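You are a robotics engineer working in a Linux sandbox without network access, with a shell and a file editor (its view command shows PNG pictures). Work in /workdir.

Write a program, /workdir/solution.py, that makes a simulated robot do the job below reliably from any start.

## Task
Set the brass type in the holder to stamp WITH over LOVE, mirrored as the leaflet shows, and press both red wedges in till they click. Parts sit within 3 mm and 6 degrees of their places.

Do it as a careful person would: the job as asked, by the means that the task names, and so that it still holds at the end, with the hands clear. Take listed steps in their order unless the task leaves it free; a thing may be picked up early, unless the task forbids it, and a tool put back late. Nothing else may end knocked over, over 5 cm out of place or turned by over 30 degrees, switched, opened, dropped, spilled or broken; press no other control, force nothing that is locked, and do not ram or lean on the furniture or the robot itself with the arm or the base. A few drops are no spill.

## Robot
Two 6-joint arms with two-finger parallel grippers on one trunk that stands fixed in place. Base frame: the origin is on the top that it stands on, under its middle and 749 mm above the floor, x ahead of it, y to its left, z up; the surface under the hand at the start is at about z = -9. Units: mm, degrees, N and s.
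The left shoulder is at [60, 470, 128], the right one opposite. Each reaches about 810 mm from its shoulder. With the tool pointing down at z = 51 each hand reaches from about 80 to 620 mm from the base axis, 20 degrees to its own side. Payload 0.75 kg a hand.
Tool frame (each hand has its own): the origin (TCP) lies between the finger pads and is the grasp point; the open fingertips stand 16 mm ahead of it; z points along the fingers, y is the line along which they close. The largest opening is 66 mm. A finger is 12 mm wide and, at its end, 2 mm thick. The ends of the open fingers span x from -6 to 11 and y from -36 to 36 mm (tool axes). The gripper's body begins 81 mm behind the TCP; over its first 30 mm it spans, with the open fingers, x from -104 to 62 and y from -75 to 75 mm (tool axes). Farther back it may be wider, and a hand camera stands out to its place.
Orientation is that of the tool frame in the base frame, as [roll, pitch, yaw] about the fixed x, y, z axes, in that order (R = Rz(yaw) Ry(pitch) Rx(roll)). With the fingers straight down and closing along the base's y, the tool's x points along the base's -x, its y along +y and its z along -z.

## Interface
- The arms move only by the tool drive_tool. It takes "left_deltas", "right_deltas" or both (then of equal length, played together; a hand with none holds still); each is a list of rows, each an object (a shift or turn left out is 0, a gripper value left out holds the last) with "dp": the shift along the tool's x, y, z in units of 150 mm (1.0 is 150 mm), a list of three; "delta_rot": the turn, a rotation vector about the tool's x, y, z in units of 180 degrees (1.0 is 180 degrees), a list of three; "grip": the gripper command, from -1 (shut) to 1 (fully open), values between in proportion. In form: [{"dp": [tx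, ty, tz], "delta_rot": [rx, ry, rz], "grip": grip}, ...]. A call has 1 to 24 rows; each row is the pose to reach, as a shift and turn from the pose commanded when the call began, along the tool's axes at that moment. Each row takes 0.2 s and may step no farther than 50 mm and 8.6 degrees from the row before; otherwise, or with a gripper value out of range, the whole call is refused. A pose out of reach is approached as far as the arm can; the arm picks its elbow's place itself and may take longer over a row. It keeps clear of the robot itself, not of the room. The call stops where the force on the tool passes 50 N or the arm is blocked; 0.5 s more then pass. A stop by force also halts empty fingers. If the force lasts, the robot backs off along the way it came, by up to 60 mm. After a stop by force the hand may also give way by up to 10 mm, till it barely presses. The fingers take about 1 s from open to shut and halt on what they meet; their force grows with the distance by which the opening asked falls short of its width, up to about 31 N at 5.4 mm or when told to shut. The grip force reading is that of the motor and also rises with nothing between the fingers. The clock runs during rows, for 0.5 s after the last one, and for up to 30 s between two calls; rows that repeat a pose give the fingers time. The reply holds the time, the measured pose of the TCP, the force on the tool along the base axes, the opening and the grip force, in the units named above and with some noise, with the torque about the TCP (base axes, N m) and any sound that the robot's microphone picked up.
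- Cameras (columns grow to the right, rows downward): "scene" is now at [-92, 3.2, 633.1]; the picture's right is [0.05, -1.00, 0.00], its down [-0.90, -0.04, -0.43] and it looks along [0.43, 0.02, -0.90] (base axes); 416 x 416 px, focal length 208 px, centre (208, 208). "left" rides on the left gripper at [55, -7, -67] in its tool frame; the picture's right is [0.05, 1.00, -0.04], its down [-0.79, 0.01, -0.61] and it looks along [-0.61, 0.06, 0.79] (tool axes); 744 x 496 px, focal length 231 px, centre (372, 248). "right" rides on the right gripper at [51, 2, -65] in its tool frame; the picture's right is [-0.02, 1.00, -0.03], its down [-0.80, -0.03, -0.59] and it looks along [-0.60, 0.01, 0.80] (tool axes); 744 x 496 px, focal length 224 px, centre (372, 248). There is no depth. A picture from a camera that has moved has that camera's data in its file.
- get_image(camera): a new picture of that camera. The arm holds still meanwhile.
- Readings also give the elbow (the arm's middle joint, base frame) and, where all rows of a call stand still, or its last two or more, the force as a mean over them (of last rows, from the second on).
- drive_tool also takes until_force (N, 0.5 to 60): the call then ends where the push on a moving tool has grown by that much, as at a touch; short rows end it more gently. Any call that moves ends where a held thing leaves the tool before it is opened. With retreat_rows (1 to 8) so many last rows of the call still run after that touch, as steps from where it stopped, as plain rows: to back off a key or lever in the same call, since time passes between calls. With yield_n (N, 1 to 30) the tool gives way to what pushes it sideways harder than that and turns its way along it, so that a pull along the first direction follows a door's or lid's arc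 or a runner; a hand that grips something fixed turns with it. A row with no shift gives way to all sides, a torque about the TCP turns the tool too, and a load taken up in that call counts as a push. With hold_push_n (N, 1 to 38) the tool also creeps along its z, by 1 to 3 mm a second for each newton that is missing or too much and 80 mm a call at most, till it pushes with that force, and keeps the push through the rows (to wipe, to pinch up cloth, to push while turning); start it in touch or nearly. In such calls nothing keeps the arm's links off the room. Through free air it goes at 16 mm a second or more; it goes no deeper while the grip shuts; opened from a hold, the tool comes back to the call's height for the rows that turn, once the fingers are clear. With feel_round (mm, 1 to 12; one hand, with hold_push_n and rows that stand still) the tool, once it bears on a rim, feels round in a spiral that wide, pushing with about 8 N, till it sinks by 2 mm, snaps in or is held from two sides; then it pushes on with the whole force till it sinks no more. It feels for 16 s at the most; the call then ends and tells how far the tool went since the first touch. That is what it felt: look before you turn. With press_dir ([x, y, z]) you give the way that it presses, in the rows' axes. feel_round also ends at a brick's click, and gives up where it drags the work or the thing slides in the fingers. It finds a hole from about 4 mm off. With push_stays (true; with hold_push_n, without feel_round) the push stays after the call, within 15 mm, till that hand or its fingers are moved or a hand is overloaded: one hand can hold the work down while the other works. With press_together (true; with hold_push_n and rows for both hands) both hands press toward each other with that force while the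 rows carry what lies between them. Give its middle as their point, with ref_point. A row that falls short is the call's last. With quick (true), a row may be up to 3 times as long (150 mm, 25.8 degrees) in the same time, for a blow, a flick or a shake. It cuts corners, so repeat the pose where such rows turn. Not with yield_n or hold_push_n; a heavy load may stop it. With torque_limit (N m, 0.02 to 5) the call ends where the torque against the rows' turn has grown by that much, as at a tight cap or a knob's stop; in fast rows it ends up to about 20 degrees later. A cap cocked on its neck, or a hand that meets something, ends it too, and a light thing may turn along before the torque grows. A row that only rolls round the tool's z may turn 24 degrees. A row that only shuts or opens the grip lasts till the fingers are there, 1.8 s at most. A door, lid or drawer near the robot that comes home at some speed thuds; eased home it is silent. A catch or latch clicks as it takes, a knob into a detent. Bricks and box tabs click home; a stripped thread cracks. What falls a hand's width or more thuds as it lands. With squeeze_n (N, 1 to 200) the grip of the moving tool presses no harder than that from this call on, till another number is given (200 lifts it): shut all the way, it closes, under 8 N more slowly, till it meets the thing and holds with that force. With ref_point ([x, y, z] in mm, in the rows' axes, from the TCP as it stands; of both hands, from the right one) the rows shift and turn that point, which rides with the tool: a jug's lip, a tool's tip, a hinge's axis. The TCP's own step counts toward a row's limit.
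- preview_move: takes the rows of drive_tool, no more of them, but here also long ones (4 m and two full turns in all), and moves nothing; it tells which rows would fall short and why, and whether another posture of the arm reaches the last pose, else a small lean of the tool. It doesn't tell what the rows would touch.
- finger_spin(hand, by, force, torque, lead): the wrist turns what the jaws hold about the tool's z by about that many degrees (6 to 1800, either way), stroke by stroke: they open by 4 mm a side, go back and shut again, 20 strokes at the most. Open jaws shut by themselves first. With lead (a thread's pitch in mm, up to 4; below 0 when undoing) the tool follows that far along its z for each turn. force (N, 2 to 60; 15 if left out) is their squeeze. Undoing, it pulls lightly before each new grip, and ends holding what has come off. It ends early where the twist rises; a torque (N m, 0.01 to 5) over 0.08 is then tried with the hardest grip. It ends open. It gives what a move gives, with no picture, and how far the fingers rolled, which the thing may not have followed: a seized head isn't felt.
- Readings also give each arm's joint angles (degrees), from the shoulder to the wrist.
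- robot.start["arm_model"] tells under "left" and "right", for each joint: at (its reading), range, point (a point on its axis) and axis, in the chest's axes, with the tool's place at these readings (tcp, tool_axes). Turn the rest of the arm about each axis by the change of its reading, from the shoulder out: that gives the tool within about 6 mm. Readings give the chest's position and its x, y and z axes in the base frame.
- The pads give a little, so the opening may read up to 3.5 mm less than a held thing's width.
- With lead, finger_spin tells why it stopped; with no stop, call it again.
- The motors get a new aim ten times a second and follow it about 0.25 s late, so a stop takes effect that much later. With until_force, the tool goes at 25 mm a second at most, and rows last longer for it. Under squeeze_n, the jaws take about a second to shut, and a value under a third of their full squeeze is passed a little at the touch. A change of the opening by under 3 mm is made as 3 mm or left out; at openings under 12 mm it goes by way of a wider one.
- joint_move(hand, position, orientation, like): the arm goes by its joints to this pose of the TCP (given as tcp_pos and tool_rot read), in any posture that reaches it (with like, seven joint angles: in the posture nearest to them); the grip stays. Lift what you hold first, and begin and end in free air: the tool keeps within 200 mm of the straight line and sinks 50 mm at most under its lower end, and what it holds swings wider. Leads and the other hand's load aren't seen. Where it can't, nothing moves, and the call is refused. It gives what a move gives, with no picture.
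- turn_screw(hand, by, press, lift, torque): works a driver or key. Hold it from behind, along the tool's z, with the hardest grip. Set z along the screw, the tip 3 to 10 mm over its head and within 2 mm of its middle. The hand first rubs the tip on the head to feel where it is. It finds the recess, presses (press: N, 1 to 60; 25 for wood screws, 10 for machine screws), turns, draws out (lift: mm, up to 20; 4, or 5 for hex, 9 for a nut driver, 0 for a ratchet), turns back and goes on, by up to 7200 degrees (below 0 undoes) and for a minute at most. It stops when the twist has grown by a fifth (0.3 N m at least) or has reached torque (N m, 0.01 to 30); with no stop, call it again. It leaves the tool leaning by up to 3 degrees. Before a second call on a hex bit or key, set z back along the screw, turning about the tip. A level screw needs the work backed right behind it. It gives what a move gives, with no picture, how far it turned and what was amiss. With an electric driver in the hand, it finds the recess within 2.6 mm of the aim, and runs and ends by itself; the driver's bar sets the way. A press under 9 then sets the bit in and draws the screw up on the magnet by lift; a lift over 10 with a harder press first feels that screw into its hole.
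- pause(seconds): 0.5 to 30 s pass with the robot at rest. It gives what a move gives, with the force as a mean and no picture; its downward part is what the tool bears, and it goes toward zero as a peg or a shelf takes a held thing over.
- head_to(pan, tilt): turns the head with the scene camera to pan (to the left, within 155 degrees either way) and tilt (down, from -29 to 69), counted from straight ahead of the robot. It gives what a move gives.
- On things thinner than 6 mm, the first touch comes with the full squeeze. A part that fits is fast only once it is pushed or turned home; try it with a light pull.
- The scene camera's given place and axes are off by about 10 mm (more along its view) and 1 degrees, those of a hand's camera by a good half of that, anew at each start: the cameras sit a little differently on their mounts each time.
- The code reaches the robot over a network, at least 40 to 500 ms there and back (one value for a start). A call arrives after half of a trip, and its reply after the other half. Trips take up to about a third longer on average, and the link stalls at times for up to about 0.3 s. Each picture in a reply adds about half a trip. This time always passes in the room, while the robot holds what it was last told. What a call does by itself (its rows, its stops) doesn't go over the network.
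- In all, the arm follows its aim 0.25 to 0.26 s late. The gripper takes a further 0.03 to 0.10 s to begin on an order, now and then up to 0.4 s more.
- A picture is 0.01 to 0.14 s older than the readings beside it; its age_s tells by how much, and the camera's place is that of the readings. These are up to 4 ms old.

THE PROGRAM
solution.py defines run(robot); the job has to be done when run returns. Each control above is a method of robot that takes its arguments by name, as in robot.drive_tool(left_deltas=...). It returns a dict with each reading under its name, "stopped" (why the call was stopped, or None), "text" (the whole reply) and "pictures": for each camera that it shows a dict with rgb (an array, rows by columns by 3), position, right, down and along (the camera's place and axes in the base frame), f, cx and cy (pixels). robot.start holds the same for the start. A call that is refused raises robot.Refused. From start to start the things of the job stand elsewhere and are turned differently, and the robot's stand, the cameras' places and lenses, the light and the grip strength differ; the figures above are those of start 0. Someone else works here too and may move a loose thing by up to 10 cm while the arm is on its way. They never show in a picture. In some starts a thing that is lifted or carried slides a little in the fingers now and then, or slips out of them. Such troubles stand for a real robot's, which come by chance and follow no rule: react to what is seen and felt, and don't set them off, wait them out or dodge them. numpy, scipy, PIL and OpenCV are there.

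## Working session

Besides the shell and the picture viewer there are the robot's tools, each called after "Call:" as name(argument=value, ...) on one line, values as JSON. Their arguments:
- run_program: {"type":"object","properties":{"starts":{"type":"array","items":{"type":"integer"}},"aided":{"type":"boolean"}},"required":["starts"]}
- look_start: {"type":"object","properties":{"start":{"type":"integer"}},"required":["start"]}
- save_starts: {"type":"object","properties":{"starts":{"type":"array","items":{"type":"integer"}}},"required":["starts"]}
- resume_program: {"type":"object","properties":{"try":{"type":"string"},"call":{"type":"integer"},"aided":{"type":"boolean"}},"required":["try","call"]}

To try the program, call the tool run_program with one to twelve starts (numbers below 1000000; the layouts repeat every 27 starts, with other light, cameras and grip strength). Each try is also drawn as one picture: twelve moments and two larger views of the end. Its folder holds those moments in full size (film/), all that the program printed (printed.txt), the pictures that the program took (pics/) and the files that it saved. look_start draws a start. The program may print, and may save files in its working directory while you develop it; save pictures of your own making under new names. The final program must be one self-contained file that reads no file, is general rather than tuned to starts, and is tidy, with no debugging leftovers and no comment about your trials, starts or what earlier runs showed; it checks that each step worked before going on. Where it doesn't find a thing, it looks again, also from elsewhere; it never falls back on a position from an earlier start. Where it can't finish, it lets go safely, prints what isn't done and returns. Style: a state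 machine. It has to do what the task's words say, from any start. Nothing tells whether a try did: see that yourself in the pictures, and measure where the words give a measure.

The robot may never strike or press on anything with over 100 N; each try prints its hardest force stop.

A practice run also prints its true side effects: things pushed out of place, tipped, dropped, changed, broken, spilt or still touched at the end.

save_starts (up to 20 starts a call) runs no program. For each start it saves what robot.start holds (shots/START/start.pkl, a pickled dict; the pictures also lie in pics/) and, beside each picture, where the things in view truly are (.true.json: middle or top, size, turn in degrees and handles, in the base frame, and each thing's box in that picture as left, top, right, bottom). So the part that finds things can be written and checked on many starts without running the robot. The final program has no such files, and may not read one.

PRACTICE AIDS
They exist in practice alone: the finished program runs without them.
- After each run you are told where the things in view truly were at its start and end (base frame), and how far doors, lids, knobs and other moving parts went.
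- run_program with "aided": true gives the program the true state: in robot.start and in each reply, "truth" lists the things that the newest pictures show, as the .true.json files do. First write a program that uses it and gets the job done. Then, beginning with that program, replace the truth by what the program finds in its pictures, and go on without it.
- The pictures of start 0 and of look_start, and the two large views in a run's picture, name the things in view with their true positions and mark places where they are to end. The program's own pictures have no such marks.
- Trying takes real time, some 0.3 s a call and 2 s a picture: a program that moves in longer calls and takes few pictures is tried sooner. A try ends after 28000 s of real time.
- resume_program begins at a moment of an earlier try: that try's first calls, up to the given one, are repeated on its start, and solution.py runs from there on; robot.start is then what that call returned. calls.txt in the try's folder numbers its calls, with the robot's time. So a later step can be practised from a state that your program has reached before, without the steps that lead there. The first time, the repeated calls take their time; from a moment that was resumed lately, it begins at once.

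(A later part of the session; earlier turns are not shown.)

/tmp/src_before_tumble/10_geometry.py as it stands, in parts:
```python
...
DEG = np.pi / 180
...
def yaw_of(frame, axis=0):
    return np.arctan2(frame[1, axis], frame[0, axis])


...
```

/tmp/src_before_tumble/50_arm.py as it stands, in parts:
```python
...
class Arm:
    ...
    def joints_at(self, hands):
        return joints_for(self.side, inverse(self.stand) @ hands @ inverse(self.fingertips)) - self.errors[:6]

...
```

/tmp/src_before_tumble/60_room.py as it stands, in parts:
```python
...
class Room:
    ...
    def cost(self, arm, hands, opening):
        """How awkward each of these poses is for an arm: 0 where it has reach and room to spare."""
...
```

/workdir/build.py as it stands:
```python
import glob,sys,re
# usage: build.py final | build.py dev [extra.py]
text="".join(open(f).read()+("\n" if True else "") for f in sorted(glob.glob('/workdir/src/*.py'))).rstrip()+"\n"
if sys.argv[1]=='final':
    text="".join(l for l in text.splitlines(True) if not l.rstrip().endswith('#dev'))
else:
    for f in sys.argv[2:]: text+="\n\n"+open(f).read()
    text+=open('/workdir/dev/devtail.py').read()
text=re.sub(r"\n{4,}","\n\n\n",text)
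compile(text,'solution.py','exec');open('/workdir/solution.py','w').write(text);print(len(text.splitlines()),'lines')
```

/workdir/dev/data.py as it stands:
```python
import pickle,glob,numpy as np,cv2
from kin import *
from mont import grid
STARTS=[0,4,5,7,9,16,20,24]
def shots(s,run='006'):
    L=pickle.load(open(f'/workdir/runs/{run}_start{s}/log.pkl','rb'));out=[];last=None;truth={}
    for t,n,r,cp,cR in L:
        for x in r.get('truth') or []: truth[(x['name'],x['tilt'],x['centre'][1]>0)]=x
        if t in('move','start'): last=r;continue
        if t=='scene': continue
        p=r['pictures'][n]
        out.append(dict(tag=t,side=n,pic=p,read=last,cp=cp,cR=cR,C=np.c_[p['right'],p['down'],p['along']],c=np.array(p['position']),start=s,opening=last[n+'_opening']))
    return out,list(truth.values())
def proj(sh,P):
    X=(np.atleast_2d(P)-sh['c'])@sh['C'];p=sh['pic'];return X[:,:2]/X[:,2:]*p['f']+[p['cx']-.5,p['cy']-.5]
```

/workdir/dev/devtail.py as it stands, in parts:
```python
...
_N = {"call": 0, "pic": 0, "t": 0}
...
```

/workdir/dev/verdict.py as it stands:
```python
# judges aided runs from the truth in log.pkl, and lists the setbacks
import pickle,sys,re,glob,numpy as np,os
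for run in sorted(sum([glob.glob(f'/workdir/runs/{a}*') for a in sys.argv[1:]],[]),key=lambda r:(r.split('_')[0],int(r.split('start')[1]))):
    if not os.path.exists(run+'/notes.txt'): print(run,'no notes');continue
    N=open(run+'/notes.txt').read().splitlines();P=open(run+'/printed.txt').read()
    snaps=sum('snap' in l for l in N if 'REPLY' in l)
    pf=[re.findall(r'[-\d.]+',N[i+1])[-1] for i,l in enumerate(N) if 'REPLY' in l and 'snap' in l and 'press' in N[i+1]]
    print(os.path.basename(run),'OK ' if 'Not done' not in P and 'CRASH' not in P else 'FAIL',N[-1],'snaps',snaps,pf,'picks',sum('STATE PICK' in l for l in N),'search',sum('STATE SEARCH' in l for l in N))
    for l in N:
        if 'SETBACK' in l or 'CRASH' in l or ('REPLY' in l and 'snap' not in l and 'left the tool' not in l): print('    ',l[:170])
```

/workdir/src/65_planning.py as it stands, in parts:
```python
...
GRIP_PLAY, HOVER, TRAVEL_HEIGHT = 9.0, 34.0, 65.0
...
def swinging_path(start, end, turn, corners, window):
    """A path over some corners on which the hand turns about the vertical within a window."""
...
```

```bash
cd /workdir && python3 dev/verdict.py 021; grep -n -B14 -A8 "no longer" runs/021_start10/notes.txt | cut -c1-220; echo ------; grep -n -B25 -A40 "SETBACK the left hand has no clear" runs/021_start11/notes.txt | cut -c1-220 | head -120
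```

```text
021_start7 OK  [367 p124 679s] cpu 29.2 snaps 2 ['27.5', '25.8'] picks 12 search 1
     [241 p83 443s] SETBACK the right arm was stopped: stopped in row 14 (right hand): the held thing left the tool; the commanded pose is now the measured one
021_start10 OK  [369 p128 690s] cpu 27 snaps 2 ['11.4', '25.2'] picks 14 search 0
     [90 p31 197s] SETBACK the I is no longer where it was
021_start11 OK  [383 p134 748s] cpu 38.1 snaps 2 ['12.7', '15.0'] picks 13 search 5
     [265 p93 504s] SETBACK the right arm was stopped: stopped in row 7 (right hand): the held thing left the tool; the commanded pose is now the measured one
     [313 p111 599s] SETBACK the left hand has no clear path
     [316 p112 607s] SETBACK the left hand has no clear path
021_start12 OK  [376 p132 710s] cpu 32.9 snaps 2 ['18.8', '20.8'] picks 13 search 1
021_start13 OK  [373 p131 680s] cpu 31.1 snaps 2 ['16.3', '31.4'] picks 13 search 0
021_start14 OK  [380 p130 825s] cpu 35.7 snaps 2 ['25.5', '23.5'] picks 12 search 0
100-[75 p27 166s] track 0.93 [-0.02 0.05 -0.16 0.11 0.25 0.05] ground 1.76
101-[75 p27 166s] at grasp [ 0.18 1.19 0.75 0.12 0.11 -0.04] 34
102-[76 p27 168s] closed 24.6 25.4 27.1
103-[78 p28 170s] in hand I 0.871 [-0.6 0. -0.3 -0.2 -0.1 0.2] 0.872 [-0.8 0.1 -0.1 -0.2 -0.2 0.2]
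104-[78 p28 170s] STATE PUT_DOWN
105-[80 p29 175s] in hand I 0.898 [ 0. -0. -0.1 0.1 -0.3 0.1] 0.896 [ 0. -0. -0.2 0. -0.5 0.1]
106-[83 p29 181s] STATE CHOOSE
107-[83 p29 181s] STATE INSPECT
108-[85 p30 183s] found I 0.967 [166.55 -45.81 8.83] -3.24 [ 0.01 -0. 1. ] 90.3
109-[85 p30 183s] STATE PLAN
110-[85 p30 183s] plan I left costs 0.000649 0.00508 0 grasp z [ 0. 0. -1.] to [342.58 86.41 11.49] [0. 0. 1.]
111-[85 p30 183s] STATE PICK
112-[85 p30 183s] path right 0.338 270
113-[90 p31 197s] track -0.0292 [ 0. 0. -0. 0. 0. 0.] ground -3.7
114:[90 p31 197s] SETBACK the I is no longer where it was
115-[90 p31 197s] STATE RECOVER
116-[91 p31 199s] STATE CHOOSE
117-[91 p31 199s] STATE INSPECT
118-[93 p31 206s] path right 0.305 270
119-[94 p31 211s] surprise right [ 0.05 -3.17 -0.96 -0.37 0.16 0.08]
120-[95 p32 211s] found H 0.971 [ 198.93 -132.66 13.02] 0.953 [-0. 0.01 1. ] -1.89
121-[95 p32 211s] found I 0.956 [79.5 -3.06 8.69] -3.41 [ 0.01 -0.01 1. ] 91.1
122-[95 p32 211s] STATE CHOOSE
------
389-[291 p103 545s] STATE SEARCH
390-[292 p103 547s] sync right [-0.04 1.45 0.52 -0.03 -0.06 -0.1 ] None
391-[294 p104 551s] found T 0.747 [ 325.3 -142.86 7.24] -5.48 [-0.01 -0.02 1. ] -94.9
392-[294 p104 551s] stray [ 553.49 -108.14 11.25]
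393-[294 p104 551s] stray [619.36 -69.82 11.25]
394-[294 p104 551s] stray [493.3 89.17 11.25]
395-[294 p104 551s] STATE CHOOSE
396-[294 p104 551s] STATE SEARCH
397-[296 p104 556s] sync left [-0.01 0.3 0.47 0.01 0.02 0.01] None
398-[298 p105 561s] found wedge 0.847 [403.72 71.47 24.06] 14.6 [ 0.12 0.99 -0.08] -88.4
399-[298 p105 561s] stray [584.04 -15.73 11.25]
400-[298 p105 561s] stray [683.62 4.37 11.25]
401-[298 p105 561s] stray [503.09 120.01 11.25]
402-[298 p105 561s] stray [606.04 118.89 11.25]
403-[298 p105 561s] STATE CHOOSE
404-[298 p105 561s] STATE INSPECT
405-[300 p106 566s] STATE EXAMINE
406-[300 p106 566s] path left 39.5 59.5
407-[309 p109 594s] surprise left [-1.59 1.51 -3.43 0.08 0.44 0.1 ]
408-[311 p110 595s] sync left [-0.05 1.26 0.36 -0.2 0.16 0.07] None
409-[313 p111 599s] examined 5 0.871 [509.23 117.65 0.07] [-0.3 -0.95 0.02]
410-[313 p111 599s] STATE PLAN
411-[313 p111 599s] plan wedge left costs 7.09 1.82 5.32 grasp z [-0.82 -0.57 0. ] to [206.17 119.57 -0.28] [0.87 0.5 0. ]
412-[313 p111 599s] STATE PICK
413-[313 p111 599s] path left 44.6 116
414:[313 p111 599s] SETBACK the left hand has no clear path
415-[313 p111 599s] STATE RECOVER
416-[314 p111 605s] STATE CHOOSE
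417-[314 p111 605s] STATE INSPECT
418-[316 p112 607s] found wedge 0.7 [507.76 115.26 -1.95] -13.4 [ 0. -0.01 1. ] 72.7
419-[316 p112 607s] STATE EXAMINE
420-[316 p112 607s] path left 43.3 116
421:[316 p112 607s] SETBACK the left hand has no clear path
422-[316 p112 607s] STATE RECOVER
423-[317 p112 610s] STATE CHOOSE
424-[317 p112 610s] STATE INSPECT
425-[317 p112 610s] path left 39.5 61.6
426-[321 p113 625s] STATE EXAMINE
427-[331 p118 646s] examined 5 0.876 [508.94 117.6 0.47] [-0.3 -0.95 0.02]
428-[331 p118 646s] STATE PLAN
429-[331 p118 646s] plan wedge left costs 7.95 2.35 5.31 grasp z [-0.71 -0.71 0. ] to [297.4 155.26 -0.28] [-1. 0. 0.]
430-[331 p118 646s] STATE PICK
431-[331 p118 646s] path left 0.52 56.3
432-[334 p119 658s] track 0.861 [ 0.85 -0.57 0.06 0.82 0.52 0.23] ground -8.2
433-[336 p120 660s] track 0.769 [ 0.08 0.04 -0.22 0.2 -0.12 0.03] ground -8.44
434-[338 p121 662s] track 0.833 [-0.06 0.08 0.26 0.21 0.05 -0.11] ground -8.19
435-[338 p121 662s] at grasp [-0.25 0.15 -0.85 0.38 -0.23 -0.09] 31.7
436-[339 p121 664s] closed 21.4 22.8 33
437-[341 p122 666s] in hand wedge 0.766 [ 0.2 0.3 -0.4 -0.3 -0.1 0.4] 0.771 [ 0.3 0.3 -0.7 -0.3 -0.1 0.4]
438-[341 p122 666s] STATE PUT_DOWN
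439-[341 p122 666s] path left 1.09 116
440-[344 p123 674s] in hand wedge 0.71 [ 0.1 0.2 -0.1 -0.4 -0.1 -0.4] 0.733 [ 0.2 0.1 -0.3 -0.4 -0.1 -0.4]
441-[347 p123 680s] STATE CHOOSE
442-[347 p123 680s] STATE INSPECT
443-[349 p124 685s] found wedge 0.927 [286.16 157.66 0.43] -8.4 [-1. -0. 0.02] -138
444-[349 p124 685s] STATE PLAN
445-[349 p124 685s] plan wedge left costs 0.962 1.82 0 grasp z [ 0.64 -0. -0.77] to [352.29 78.14 6.95] [0. 0. 1.]
446-[349 p124 685s] STATE PICK
447-[352 p125 694s] track 0.986 [ 0.22 -1.03 -0.23 0.63 -1.29 0.12] ground -8.99
448-[354 p126 696s] track 0.969 [-0.41 -0.49 0.17 -0.18 -0.16 -0.56] ground -8.93
449-[356 p127 698s] track 0.945 [-0.06 0.21 0.14 0.25 -0.29 0.2 ] ground -8.85
450-[356 p127 698s] at grasp [-0.07 -0.16 -0.03 0.11 0.43 -0.2 ] 35.6
451-[357 p127 700s] closed 25.4 26.5 32.9
452-[359 p128 702s] in hand wedge 0.523 [ 0.5 -0. 0.1 -0.1 -0.3 0. ] 0.886 [-0.5 0. -1.1 -0.1 1.5 0. ]
453-[359 p128 702s] STATE INSERT
454-[362 p129 709s] in hand wedge 0.812 [-0.2 0. 0.3 0.1 -0.6 -0. ] 0.818 [ 0.5 0. 1.6 0.2 3.1 -0. ]
455-[362 p129 709s] holder 0.778 180 [1.46 1.39 1.28] [ 0.47 -0.15 0.19]
456-[362 p129 709s] calibration left [371.57 30.28 3.68] -97.3 1.06 [-0.05 -0.08 0.08 -0.01 0.03 -0.05]
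457-[362 p129 709s] over slot [-0.98 0.6 35.01 0.25 0.71 0.17]
458-[364 p130 712s] in hand wedge 0.808 [-0.1 0. 0.2 0.1 -0.1 -0. ] 0.826 [ 1.9 0. 1.7 0.1 6.8 -0. ]
459-[364 p130 712s] holder 0.777 166 [1.2 1.18 1.16] [ 0.1 -0.1 -0.17]
460-[364 p130 712s] calibration left [371.63 30.28 3.57] -97.4 1.06 [-0.05 -0.06 -0.11 -0.03 0.05 -0.08]
461-[364 p130 712s] over slot [-0.55 0.44 27.32 0.45 -0.03 0.42]
```

```bash
cd /workdir && cat dev/show.py; cat dev/replay.py; cat dev/lib.py | head -60; python3 dev/show.py 021_start11 0 105 106 107 108 109 110 111 112; sed -n 1,50p runs/021_start11/notes.txt | cut -c1-200
```

```text
from lib import *
import sys
def load(run):
    run=run if run.startswith('/') else f'/workdir/runs/{run}'
    L=pickle.load(open(run+'/log.pkl','rb'))
    pics=[f for f in sorted(glob.glob(run+'/pics/*.png'),key=lambda f:int(os.path.basename(f).split('_')[0])) if not os.path.basename(f).startswith('000')]
    meta={m['pic']:list(m['reply']['pictures'].values())[0] for m in L if m['kind']=='call' and m['reply'].get('pictures')}
    def view(n,fit=None):
        v=View(dict(meta[n],rgb=cv2.imread(pics[n-1])[...,::-1]))
        if fit: v.pose=fit['pose'];v.covers=unpack(fit['fingers'])
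        return v
    return L,view
def unpack(c): return [Solid(*s) for s in c]
def tile(v,f,frame=None,half=70,z=2,text=''):
    fr=inverse(v.pose)@(f['frame'] if frame is None else frame);u=v.project(apply(fr,UP*12))
    im=draw(v,[(part_model(f['name']),fr,f['scale'],unpack(f['covers']))],(u[0]-half,u[1]-half,2*half,2*half),z)
    cv2.putText(im,f"p{f['pic']} {f['name']} {f['score']:.2f} {text}",(2,12),0,.45,(255,255,0));return im
if __name__=='__main__':
    L,view=load(sys.argv[1]);ims=[]
    for a in sys.argv[2:]:
        if a[0]=='f':
            im=cv2.resize(view(int(a[1:])).rgb.astype('u1')[::-1,::-1,::-1],None,fx=.6,fy=.6,interpolation=cv2.INTER_AREA);cv2.putText(im,a,(2,12),0,.45,(255,255,0));ims.append(im);continue
        fs=[m for m in L if m['kind']=='fit' and m['pic']==int(a)]
        ims.append(tile(view(int(a),fs[-1]),fs[-1]))
    cv2.imwrite('/tmp/m.png',grid(ims,min(len(ims),3 if any(a[0]=='f' for a in sys.argv[2:]) else 4)))
# replays a recorded run through the present solution.py (dev build); writes to /tmp/replay
import sys,pickle,glob,os,cv2,runpy,json,numpy as np
run=f'/workdir/runs/{sys.argv[1]}'
L=[m for m in pickle.load(open(run+'/log.pkl','rb')) if m['kind'] in('call','start')]
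pics=[f for f in sorted(glob.glob(run+'/pics/*.png'),key=lambda f:int(os.path.basename(f).split('_')[0])) if not os.path.basename(f).startswith('000')]
class R:
    class Refused(Exception): pass
    start=L.pop(0)['reply'] if L[0]['kind']=='start' else pickle.load(open(f"/workdir/shots/{sys.argv[1].split('start')[1]}/start.pkl",'rb'))
    def __getattr__(s,n):
        def f(**kw):
            m=L.pop(0)
            assert m['name']==n,(m['call'],m['name'],n)
            r=m['reply']
            for c,p in (r.get('pictures') or {}).items(): p['rgb']=cv2.imread(pics[m['pic']-1])[...,::-1]
            return r
        return f
os.makedirs('/tmp/replay',exist_ok=True);os.chdir('/tmp/replay')
if os.path.islink('pics'): os.remove('pics')
os.symlink(run+'/pics','pics')
runpy.run_path('/workdir/solution.py')['run'](R())
import glob,os
for _f in sorted(glob.glob('/workdir/src/*.py')):
    exec(compile(open(_f).read(),_f,'exec'))
def note(*a): print(*[f"{x:.3g}" if isinstance(x,(float,np.floating)) else x for x in a])
def record(*a,**k): pass
from data import shots,STARTS,grid
import pickle
np.set_printoptions(precision=2,suppress=True,linewidth=200)
def draw(view,items,crop=None,z=2):
    im=cv2.resize(view.rgb.astype('u1')[...,::-1],None,fx=z,fy=z,interpolation=cv2.INTER_CUBIC)
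    for model,frame,scale,covers in items:
        P,N,Ly,_=model.visible(view,frame,scale,covers)
        if not len(P): continue
        u=view.project(P);g=find_edges(view,u,N,Ly,2)
        for p,e in zip(u,g):
            cv2.circle(im,tuple(np.round(((p+.5)*z-.5)*16).astype(int)),16,(0,255,0) if abs(e)<.8 else (0,0,255),-1,cv2.LINE_AA,4)
    if crop is not None:
        x,y,w,h=[int(v) for v in crop];im=cv2.copyMakeBorder(im,400*z,400*z,400*z,400*z,cv2.BORDER_CONSTANT)[(y+400)*z:(y+400+h)*z,(x+400)*z:(x+400+w)*z]
    return im[::-1,::-1].copy()
def read_pose(r,n): return pose(r[n+'_tcp_pos'],Rotation.from_euler('xyz',r[n+'_tool_rot'],degrees=True).as_matrix())
[0 p0 0s] STATE CLEAR_VIEW
[1 p0 1s] sync left [-0.01 0.62 0.38 0.02 0.14 0.02] None
[3 p0 4s] sync right [ 0. 0.72 0.44 -0. -0. 0.02] None
[4 p0 8s] STATE OVERVIEW
[6 p1 9s] overview [365. 25.] [array([ 270.97, -212.55], dtype=float32), array([323.75, 332.8 ], dtype=float32)] [array([ 320. , -305.56]), array([504.57, 111.74])] [620. 570.]
[6 p1 9s] STATE CALIBRATE
[8 p2 14s] fingers left 0.974 [-0.03 1.52 -6.17]
[8 p2 14s] holder 0.941 484 [55. 55. 30.] [-31.41 -0.18 9.11]
[8 p2 14s] calibration left [374.18 37.89 7.53] -99.4 1.05 [-0. -0. 0.01 0.01 0.02 0. ]
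[10 p3 20s] holder 0.945 469 [2. 4.13 5.51] [ 0.4 -0.84 0.01]
[10 p3 20s] calibration left [375.87 36.26 5.48] -96.9 1.05 [-0.03 -0.06 0.01 0.04 0.04 -0.01]
[12 p4 23s] holder 0.939 463 [5.38 4.38 3.27] [ 0.31 0.66 -0.49]
[12 p4 23s] calibration left [376.9 36.3 2.54] -96.8 1.06 [ 0.04 0. -0.04 -0.02 -0.02 0. ]
[14 p5 28s] holder 0.86 517 [3.19 2.35 1.65] [ 0.02 -0.64 -0.19]
[14 p5 28s] calibration left [376.98 36.22 2.51] -96.8 1.06 [-0.02 -0.01 0. 0.01 0.05 0.02]
[18 p6 41s] fingers right 0.991 [2.24 5.63 0.13]
[18 p6 41s] holder 0.972 477 [55. 55. 30.] [ -7.85 -21.99 6.59]
[18 p6 41s] calibration right [369.54 30.14 2.16] -97.7 1.06 [ 0. 0. -0.01 0.02 0.01 0. ]
[20 p7 48s] holder 0.87 501 [3.07 3.22 2.75] [-0.23 -0.31 0.08]
[20 p7 48s] calibration right [370.41 30.33 2.2 ] -97.6 1.06 [-0. -0. -0. 0.02 0.03 0. ]
[22 p8 52s] holder 0.941 457 [1.78 1.56 1.48] [-0. -0.13 -0.12]
[22 p8 52s] calibration right [371.09 30.8 1.99] -97.5 1.06 [-0.03 0.02 -0.04 0. -0.01 -0.02]
[22 p8 52s] path right 0.3 78.8
[25 p9 60s] holder 0.954 507 [1.69 2.28 1.55] [-0.15 0.45 0.8 ]
[25 p9 60s] calibration right [371.02 30.26 2.63] -97.5 1.06 [ 0.01 -0.04 0.2 -0.04 0.05 0.02]
[25 p9 60s] STATE SURVEY
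[27 p10 63s] found H 0.975 [ 232.87 -144.93 6.76] -5.93 [ 0.01 -0.01 1. ] 0.512
[27 p10 63s] found V 0.959 [ 235.51 -262.21 5.09] -7.46 [0. 0.01 1. ] 167
[27 p10 63s] found F 0.965 [ 326.44 -137.8 4.33] -8.47 [-0.02 -0.01 1. ] -93.7
[27 p10 63s] found E 0.973 [ 241.06 -198.99 6.88] -5.66 [0. 0.01 1. ] -109
[27 p10 63s] found I 0.975 [ 313.86 -231.22 6.96] -5.53 [0. 0. 1.] 2.36
[27 p10 63s] found wedge 0.977 [ 314.4 -291.54 6. ] -5.66 [-0.02 0.02 1. ] 114
[30 p11 72s] found E 0.973 [ 240.97 -198.85 7.15] -5.38 [ 0.01 -0. 1. ] -109
[30 p11 72s] found V 0.959 [ 235.29 -261.23 6.99] -5.62 [0. 0.01 1. ] 167
[30 p11 72s] found I 0.984 [ 313.74 -231.15 6.74] -5.73 [0. 0. 1.] 2.62
[30 p11 72s] found F 0.948 [ 325.73 -138.41 6.4 ] -6.35 [-0. -0.04 1. ] -93.6
[30 p11 72s] found H 0.971 [ 232.94 -145.15 7.13] -5.37 [ 0. -0. 1.] 0.401
[30 p11 72s] found wedge 0.965 [ 314.14 -290.66 7.63] -3.82 [ 0. -0. 1.] 114
[34 p12 82s] found O 0.959 [265.55 404.23 8.66] -4.37 [-0.02 -0.03 1. ] 106
[34 p12 82s] found W 0.946 [387.97 331.11 6.05] -6.85 [-0.02 0.01 1. ] 37.5
[34 p12 82s] found L 0.957 [298.14 259. 7. ] -5.47 [-0. 0. 1.] 126
[34 p12 82s] found A 0.956 [289.01 330.59 -6.81] -19.6 [-0.02 -0. 1. ] -76.8
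[34 p12 82s] found N 0.928 [403.18 275.22 -11.64] -24.3 [ 0.01 -0. 1. ] 103
[36 p13 88s] found T 0.97 [364.96 410.92 8.14] -4.45 [ 0. -0.01 1. ] 67.7
[36 p13 88s] found O 0.97 [264.51 404.38 7.78] -4.84 [ 0.01 -0.01 1. ] 107
[36 p13 88s] found W 0.945 [386.56 331.69 6.65] -6.33 [ 0.02 -0.03 1. ] 38
[36 p13 88s] found L 0.917 [296.85 257.79 4.95] -7.56 [ 0. -0. 1.] 126
[36 p13 88s] found A 0.939 [283.51 328.11 -7.77] -20.6 [ 0.01 -0.02 1. ] -77.4
[36 p13 88s] found N 0.913 [397.18 271.84 -12.51] -25.2 [ 0.01 -0.02 1. ] 103
[38 p14 93s] STATE CHOOSETraceback (most recent call last):
  File "/workdir/dev/show.py", line 24, in <module>
    ims.append(tile(view(int(a),fs[-1]),fs[-1]))
                                ~~^^^^
IndexError: list index out of range
```

View /tmp/m.png

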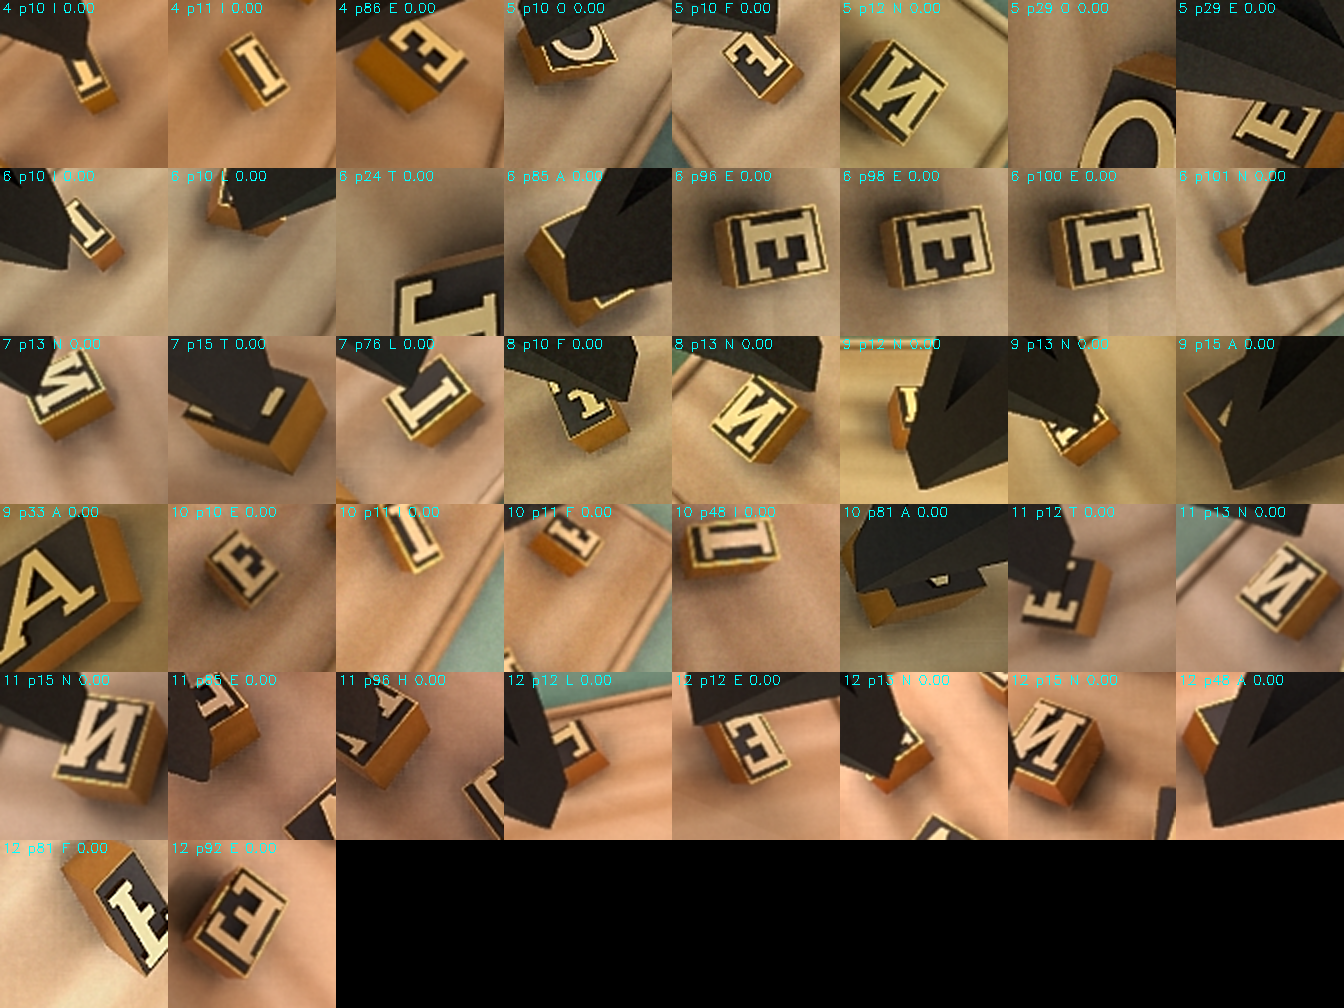

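```bash
cd /workdir && python3 dev/show.py 021_start11 f14 f104 f105 f106 f107 f108 f109 f110 f111 f112 f113 f119; grep -n "p14 \|p10[0-4] " runs/021_start11/notes.txt | cut -c1-200
```

```text
50:[38 p14 93s] STATE CHOOSE
51:[38 p14 93s] STATE INSPECT
369:[282 p100 532s] in hand E 0.869 [-0. -0. -0. 0. -0.2 -0.1] 0.868 [-0. -0. -0. 0. -0.2 -0.1]
370:[282 p100 532s] holder 0.942 116 [1.25 1.2 1.13] [-0.49 0.04 0.09]
371:[282 p100 532s] calibration right [371.73 30.17 4.06] -97.4 1.06 [0.06 0.42 0.07 0.02 0.06 0.08]
372:[282 p100 532s] over slot [-1.12 0.03 35.45 0.03 0.04 -0.07]
373:[283 p100 535s] surprise right [-1.18 -2.87 -4.03 -0.69 0.41 0.05]
374:[284 p101 535s] in hand E 0.806 [-0. 0. 0. -0.1 -0. -0. ] 0.806 [-0. 0. 0.1 -0. 0. -0. ]
375:[284 p101 535s] holder 0.929 113 [1.23 1.16 1.13] [-0.05 -0.11 0.03]
376:[284 p101 535s] calibration right [371.73 30.2 4. ] -97.4 1.06 [-0.09 0.02 0.03 0.11 0.09 0.08]
377:[284 p101 535s] over slot [ 0.09 -1.01 22.71 -0.32 -0.81 0.08]
378:[286 p102 537s] in hand E 0.821 [ 0.2 -0. -0. -0. 0.3 0. ] 0.823 [ 0.3 0. -0.1 -0. 0.6 0. ]
379:[286 p102 537s] holder 0.91 95 [1.2 1.15 1.13] [-0.05 0.03 0.08]
380:[286 p102 537s] calibration right [371.74 30.23 3.97] -97.4 1.06 [0.02 0.02 0.08 0.02 0.08 0.02]
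381:[286 p102 537s] over slot [-2.11 -1.53 12.37 -0.06 -0.65 0.09]
382:[287 p102 540s] down [-1.96 0.43 0.06 0.07 -0.18 0.03]
383:[288 p102 542s] slid [-0.08 -0.49 0.33 0.16 0.11 0.12]
384:[290 p102 545s] STATE CHECK_SLOT
385:[291 p103 545s] holder 0.935 165 [1.17 1.13 1.12] [ 0.15 -0.04 0.35]
386:[291 p103 545s] calibration right [371.71 30.27 3.95] -97.4 1.06 [-0.06 -0.17 0.32 0.06 0.05 0.03]
387:[291 p103 545s] SET E 0.953 [ 0.92 -0.43 0.24] -0.242 0.89
388:[291 p103 545s] STATE CHOOSE
389:[291 p103 545s] STATE SEARCH
390:[292 p103 547s] sync right [-0.04 1.45 0.52 -0.03 -0.06 -0.1 ] None
391:[294 p104 551s] found T 0.747 [ 325.3 -142.86 7.24] -5.48 [-0.01 -0.02 1. ] -94.9
392:[294 p104 551s] stray [ 553.49 -108.14 11.25]
393:[294 p104 551s] stray [619.36 -69.82 11.25]
394:[294 p104 551s] stray [493.3 89.17 11.25]
395:[294 p104 551s] STATE CHOOSE
396:[294 p104 551s] STATE SEARCH
397:[296 p104 556s] sync left [-0.01 0.3 0.47 0.01 0.02 0.01] None
```

View /tmp/m.png

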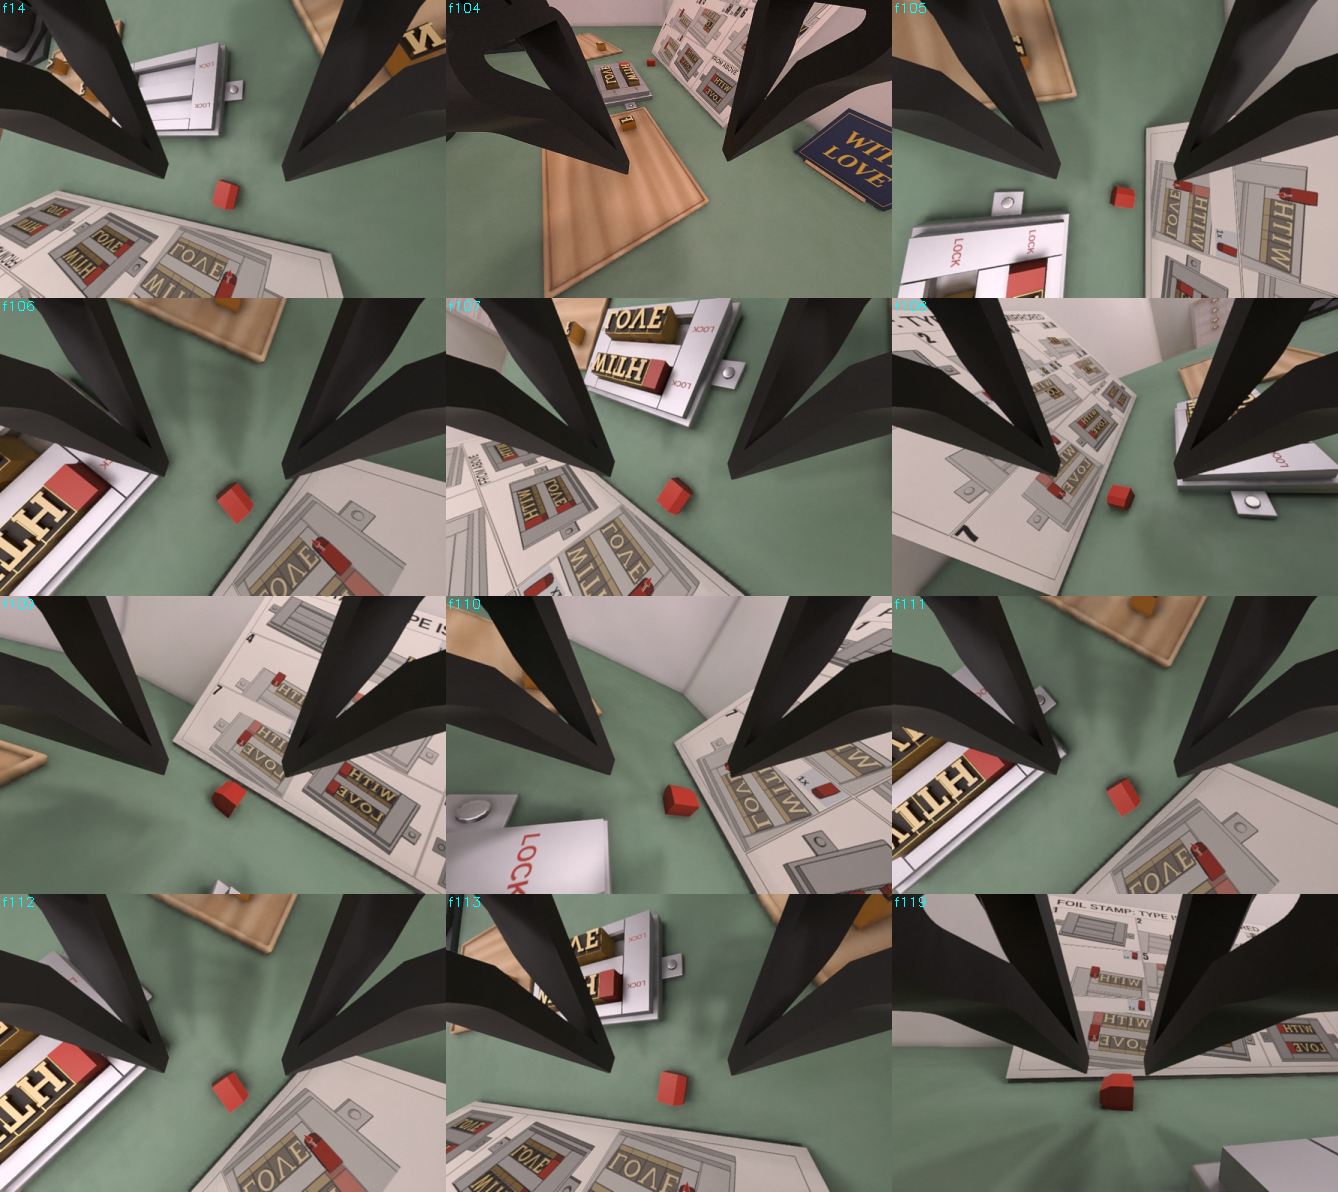

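```bash
cd /workdir && grep -n "RESTS\|range(0, 180, 10)" /tmp/src_before_tumble/*.py src/*.py; cat > /tmp/x_path.py <<'E'
_pp = plan_path
def plan_path(room, arm, goal):
    import copy
    try:
        return _pp(room, arm, goal)
    finally:
        if _N['call'] in (300,313):
            start=arm.hand
            print('call',_N['call'],'joints',arm.joints/DEG,'goal',arm.joints_at(goal)/DEG, start[:3,3], goal[:3,3])
            turn = (yaw_of(goal, 1) - yaw_of(start, 1) + np.pi) % (2 * np.pi) - np.pi
            travel = (arm.joints_at(goal) - arm.joints) @ (1, 0, 0, 0, 0, -1)
            turn += 2 * np.pi * np.round((travel - turn) / (2 * np.pi))
            floor=room.table+TRAVEL_HEIGHT
            middle = (start[:3, 3] + goal[:3, 3]) / 2
            corners = [np.r_[point[:2], max(point[2], floor)] for point in (start[:3, 3], middle, goal[:3, 3])]
            path = swinging_path(start, goal, turn, corners, (0,1))
            print(turn/DEG); print(np.c_[room.cost(arm,path,66),arm.joints_at(np.array(path))/DEG])
E
python3 build.py dev /tmp/x_path.py && timeout 500 python3 dev/replay.py 021_start11
```

```text
/tmp/src_before_tumble/40_detection.py:7:RESTS = (UPRIGHT, ON_SIDE, rot_x(90 * DEG), rot_x(180 * DEG))
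/tmp/src_before_tumble/40_detection.py:118:                      for yaw in range(0, 180, 10)]
/tmp/src_before_tumble/70_job.py:120:                wedge = max((resting_fits(view, WEDGE, scale, patch.mean(0), ground, RESTS, covers)[0]
src/40_detection.py:8:RESTS = (UPRIGHT, ON_SIDE, rot_x(90 * DEG), rot_x(180 * DEG))
src/40_detection.py:127:    for rest in RESTS:
src/40_detection.py:131:                  for yaw in range(0, 180, 10)]
2046 lines
PICK: the right arm was stopped: stopped in row 7 (right hand): the held thing left the tool; the commanded pose is now the measured one
call 300 joints [ -36.49   19.08  104.34   -7.14   25.55 -148.83] goal [-45.17  19.48 104.48  41.58  29.52  78.93] [475.72 134.83  52.87] [474.69 131.99  59.54]
-285.49231325884523
[[   0.57  -36.49   19.08  104.34   -7.14   25.55 -148.83]
 [   0.52  -36.49   18.73  104.12   -6.98   26.11 -149.  ]
 [   1.1   -33.59   19.49  102.76  -22.45   29.76 -126.27]
 [   5.14  -30.98   20.95  100.26  -31.59   35.77 -110.01]
 [   5.12  -28.76   23.05   96.69  -36.     42.97  -98.7 ]
 [  16.05  -27.02   25.71   92.13  -37.6    50.7   -90.46]
 [  39.11  -25.77   28.85   86.66  -37.61   58.69  -84.08]
 [  39.1   -25.01   32.44   80.32  -36.73   66.8   -78.88]
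 [  39.1   -24.7    36.43   73.12  -35.34   75.    -74.41]
 [  39.09  -24.79   40.87   65.    -33.69   83.34  -70.43]
 [  39.09  -25.24   45.84   55.72  -31.92   91.93  -66.81]
 [  69.01  -26.     51.68   44.62  -30.16  101.1   -63.56]
 [  69.01  -26.03   51.87   44.26  -30.11  101.38  -63.47]
 [ 258.86  -27.02   59.77   28.86  -28.8   112.14  -61.25]
 [ 134.93  -28.25   68.41   11.93  -27.93  123.55  -59.  ]
 [ 136.22  -29.67   68.62   11.93  -24.55  127.09  -51.81]
 [ 137.52  -31.23   68.79   11.93  -20.45  130.12  -44.2 ]
 [ 138.71  -32.9    68.93   11.93  -15.67  132.57  -36.12]
 [ 139.65  -34.66   69.02   11.93  -10.29  134.36  -27.61]
 [ 140.24  -36.47   69.09   11.93   -4.47  135.43  -18.78]
 [ 140.41  -38.31   69.11   11.93    1.58  135.72   -9.78]
 [ 140.13  -40.16   69.1    11.93    7.61  135.23   -0.81]
 [ 139.45  -41.98   69.06   11.93   13.39  133.96    7.93]
 [ 138.43  -43.75   68.98   11.93   18.71  131.97   16.28]
 [ 137.19  -45.44   68.87   11.93   23.42  129.33   24.17]
 [ 135.87  -47.03   68.72   11.93   27.46  126.1    31.56]
 [  94.6   -48.47   68.53   11.93   30.79  122.35   38.51]
 [  40.3   -49.74   57.54   33.65   31.21  108.88   38.81]
 [  16.01  -50.78   50.21   47.93   32.93   98.49   40.91]
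 [   5.07  -51.56   44.55   58.77   35.02   89.36   43.65]
 [   3.66  -52.02   39.62   68.05   37.22   80.65   46.63]
 [   1.02  -52.11   35.19   76.28   39.43   72.1    49.83]
 [   1.02  -51.77   31.16   83.65   41.56   63.59   53.36]
 [   1.02  -50.93   27.52   90.19   43.43   55.05   57.42]
 [   1.02  -49.56   24.32   95.9    44.69   46.48   62.4 ]
 [   0.09  -47.64   21.61  100.69   44.61   37.9    69.04]
 [   0.1   -45.17   19.48  104.48   41.58   29.52   78.93]
 [   0.1   -45.17   19.48  104.48   41.58   29.52   78.93]]
call 313 joints [ -36.8    18.67  103.05   -4.23   27.26 -160.79] goal [-43.26  25.36  99.87  34.02  28.99 128.47] [478.68 134.23  61.22] [489.52 124.75  28.73]
-328.35837571849646
[[   0.61  -36.8    18.67  103.05   -4.23   27.26 -160.79]
 [   0.61  -36.8    18.67  103.05   -4.23   27.26 -160.79]
 [   1.12  -33.97   19.27  102.17  -19.68   29.68 -137.11]
 [   5.15  -31.34   20.55  100.18  -30.12   34.68 -118.56]
 [  16.07  -29.03   22.46   97.13  -35.85   41.16 -104.91]
 [  16.05  -27.12   24.95   93.07  -38.43   48.4   -94.65]
 [  39.11  -25.66   27.94   88.06  -39.13   56.03  -86.57]
 [  39.1   -24.67   31.39   82.14  -38.72   63.87  -79.89]
 [  39.1   -24.11   35.27   75.31  -37.68   71.87  -74.14]
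 [  39.09  -23.96   39.61   67.52  -36.29   80.04  -69.04]
 [  39.09  -24.18   44.5    58.55  -34.76   88.49  -64.42]
 [  39.08  -24.72   50.21   47.84  -33.23   97.49  -60.29]
 [ 151.4   -25.54   57.77   33.3   -32.04  107.95  -57.09]
 [  94.34  -26.59   68.67   11.93  -32.12  121.21  -55.79]
 [ 135.59  -27.84   68.95   11.93  -29.43  125.06  -47.98]
 [ 136.96  -29.25   69.18   11.93  -26.02  128.5   -39.8 ]
 [ 138.32  -30.79   69.37   11.93  -21.9   131.47  -31.17]
 [ 139.56  -32.43   69.52   11.93  -17.11  133.87  -22.07]
 [ 140.54  -34.15   69.63   11.93  -11.72  135.64  -12.52]
 [ 141.17  -35.91   69.7    11.93   -5.89  136.7    -2.63]
 [ 141.37  -37.69   69.74   11.93    0.17  137.02    7.44]
 [ 141.22  -39.02   69.75   11.93    4.72  136.76   14.98]
 [ 141.12  -39.47   69.74   11.93    6.23  136.59   17.5 ]
 [ 140.45  -41.22   69.69   11.93   12.03  135.42   27.35]
 [ 139.43  -42.93   69.61   11.93   17.38  133.55   36.84]
 [ 138.17  -44.55   69.49   11.93   22.14  131.04   45.88]
 [ 136.8   -46.07   69.33   11.93   26.22  127.97   54.43]
 [ 135.45  -47.46   69.14   11.93   29.59  124.4    62.53]
 [  94.23  -48.67   68.9    11.93   32.25  120.42   70.26]
 [  41.4   -49.69   59.63   30.1    32.45  108.42   72.37]
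 [  39.1   -50.46   51.54   45.83   33.51   97.31   75.13]
 [  16.04  -50.95   45.73   56.87   35.03   88.01   79.07]
 [   5.11  -51.1    40.84   65.99   36.58   79.32   83.54]
 [   3.7   -50.88   36.55   73.86   38.     70.92   88.52]
 [   0.77  -50.25   32.74   80.7    39.09   62.69   94.15]
 [   0.77  -49.17   29.41   86.6    39.53   54.61  100.73]
 [   0.13  -47.62   26.57   91.54   38.81   46.75  108.78]
 [   0.15  -45.63   24.27   95.49   36.03   39.28  119.17]
 [   0.17  -43.25   22.57   98.38   29.68   32.62  133.38]
 [   0.17  -43.25   23.45   98.92   31.     31.39  131.87]
 [   0.17  -43.26   25.36   99.87   34.02   28.99  128.47]]
PICK: the left hand has no clear path
EXAMINE: the left hand has no clear path
[383 p134 748s] cpu 44.4
```

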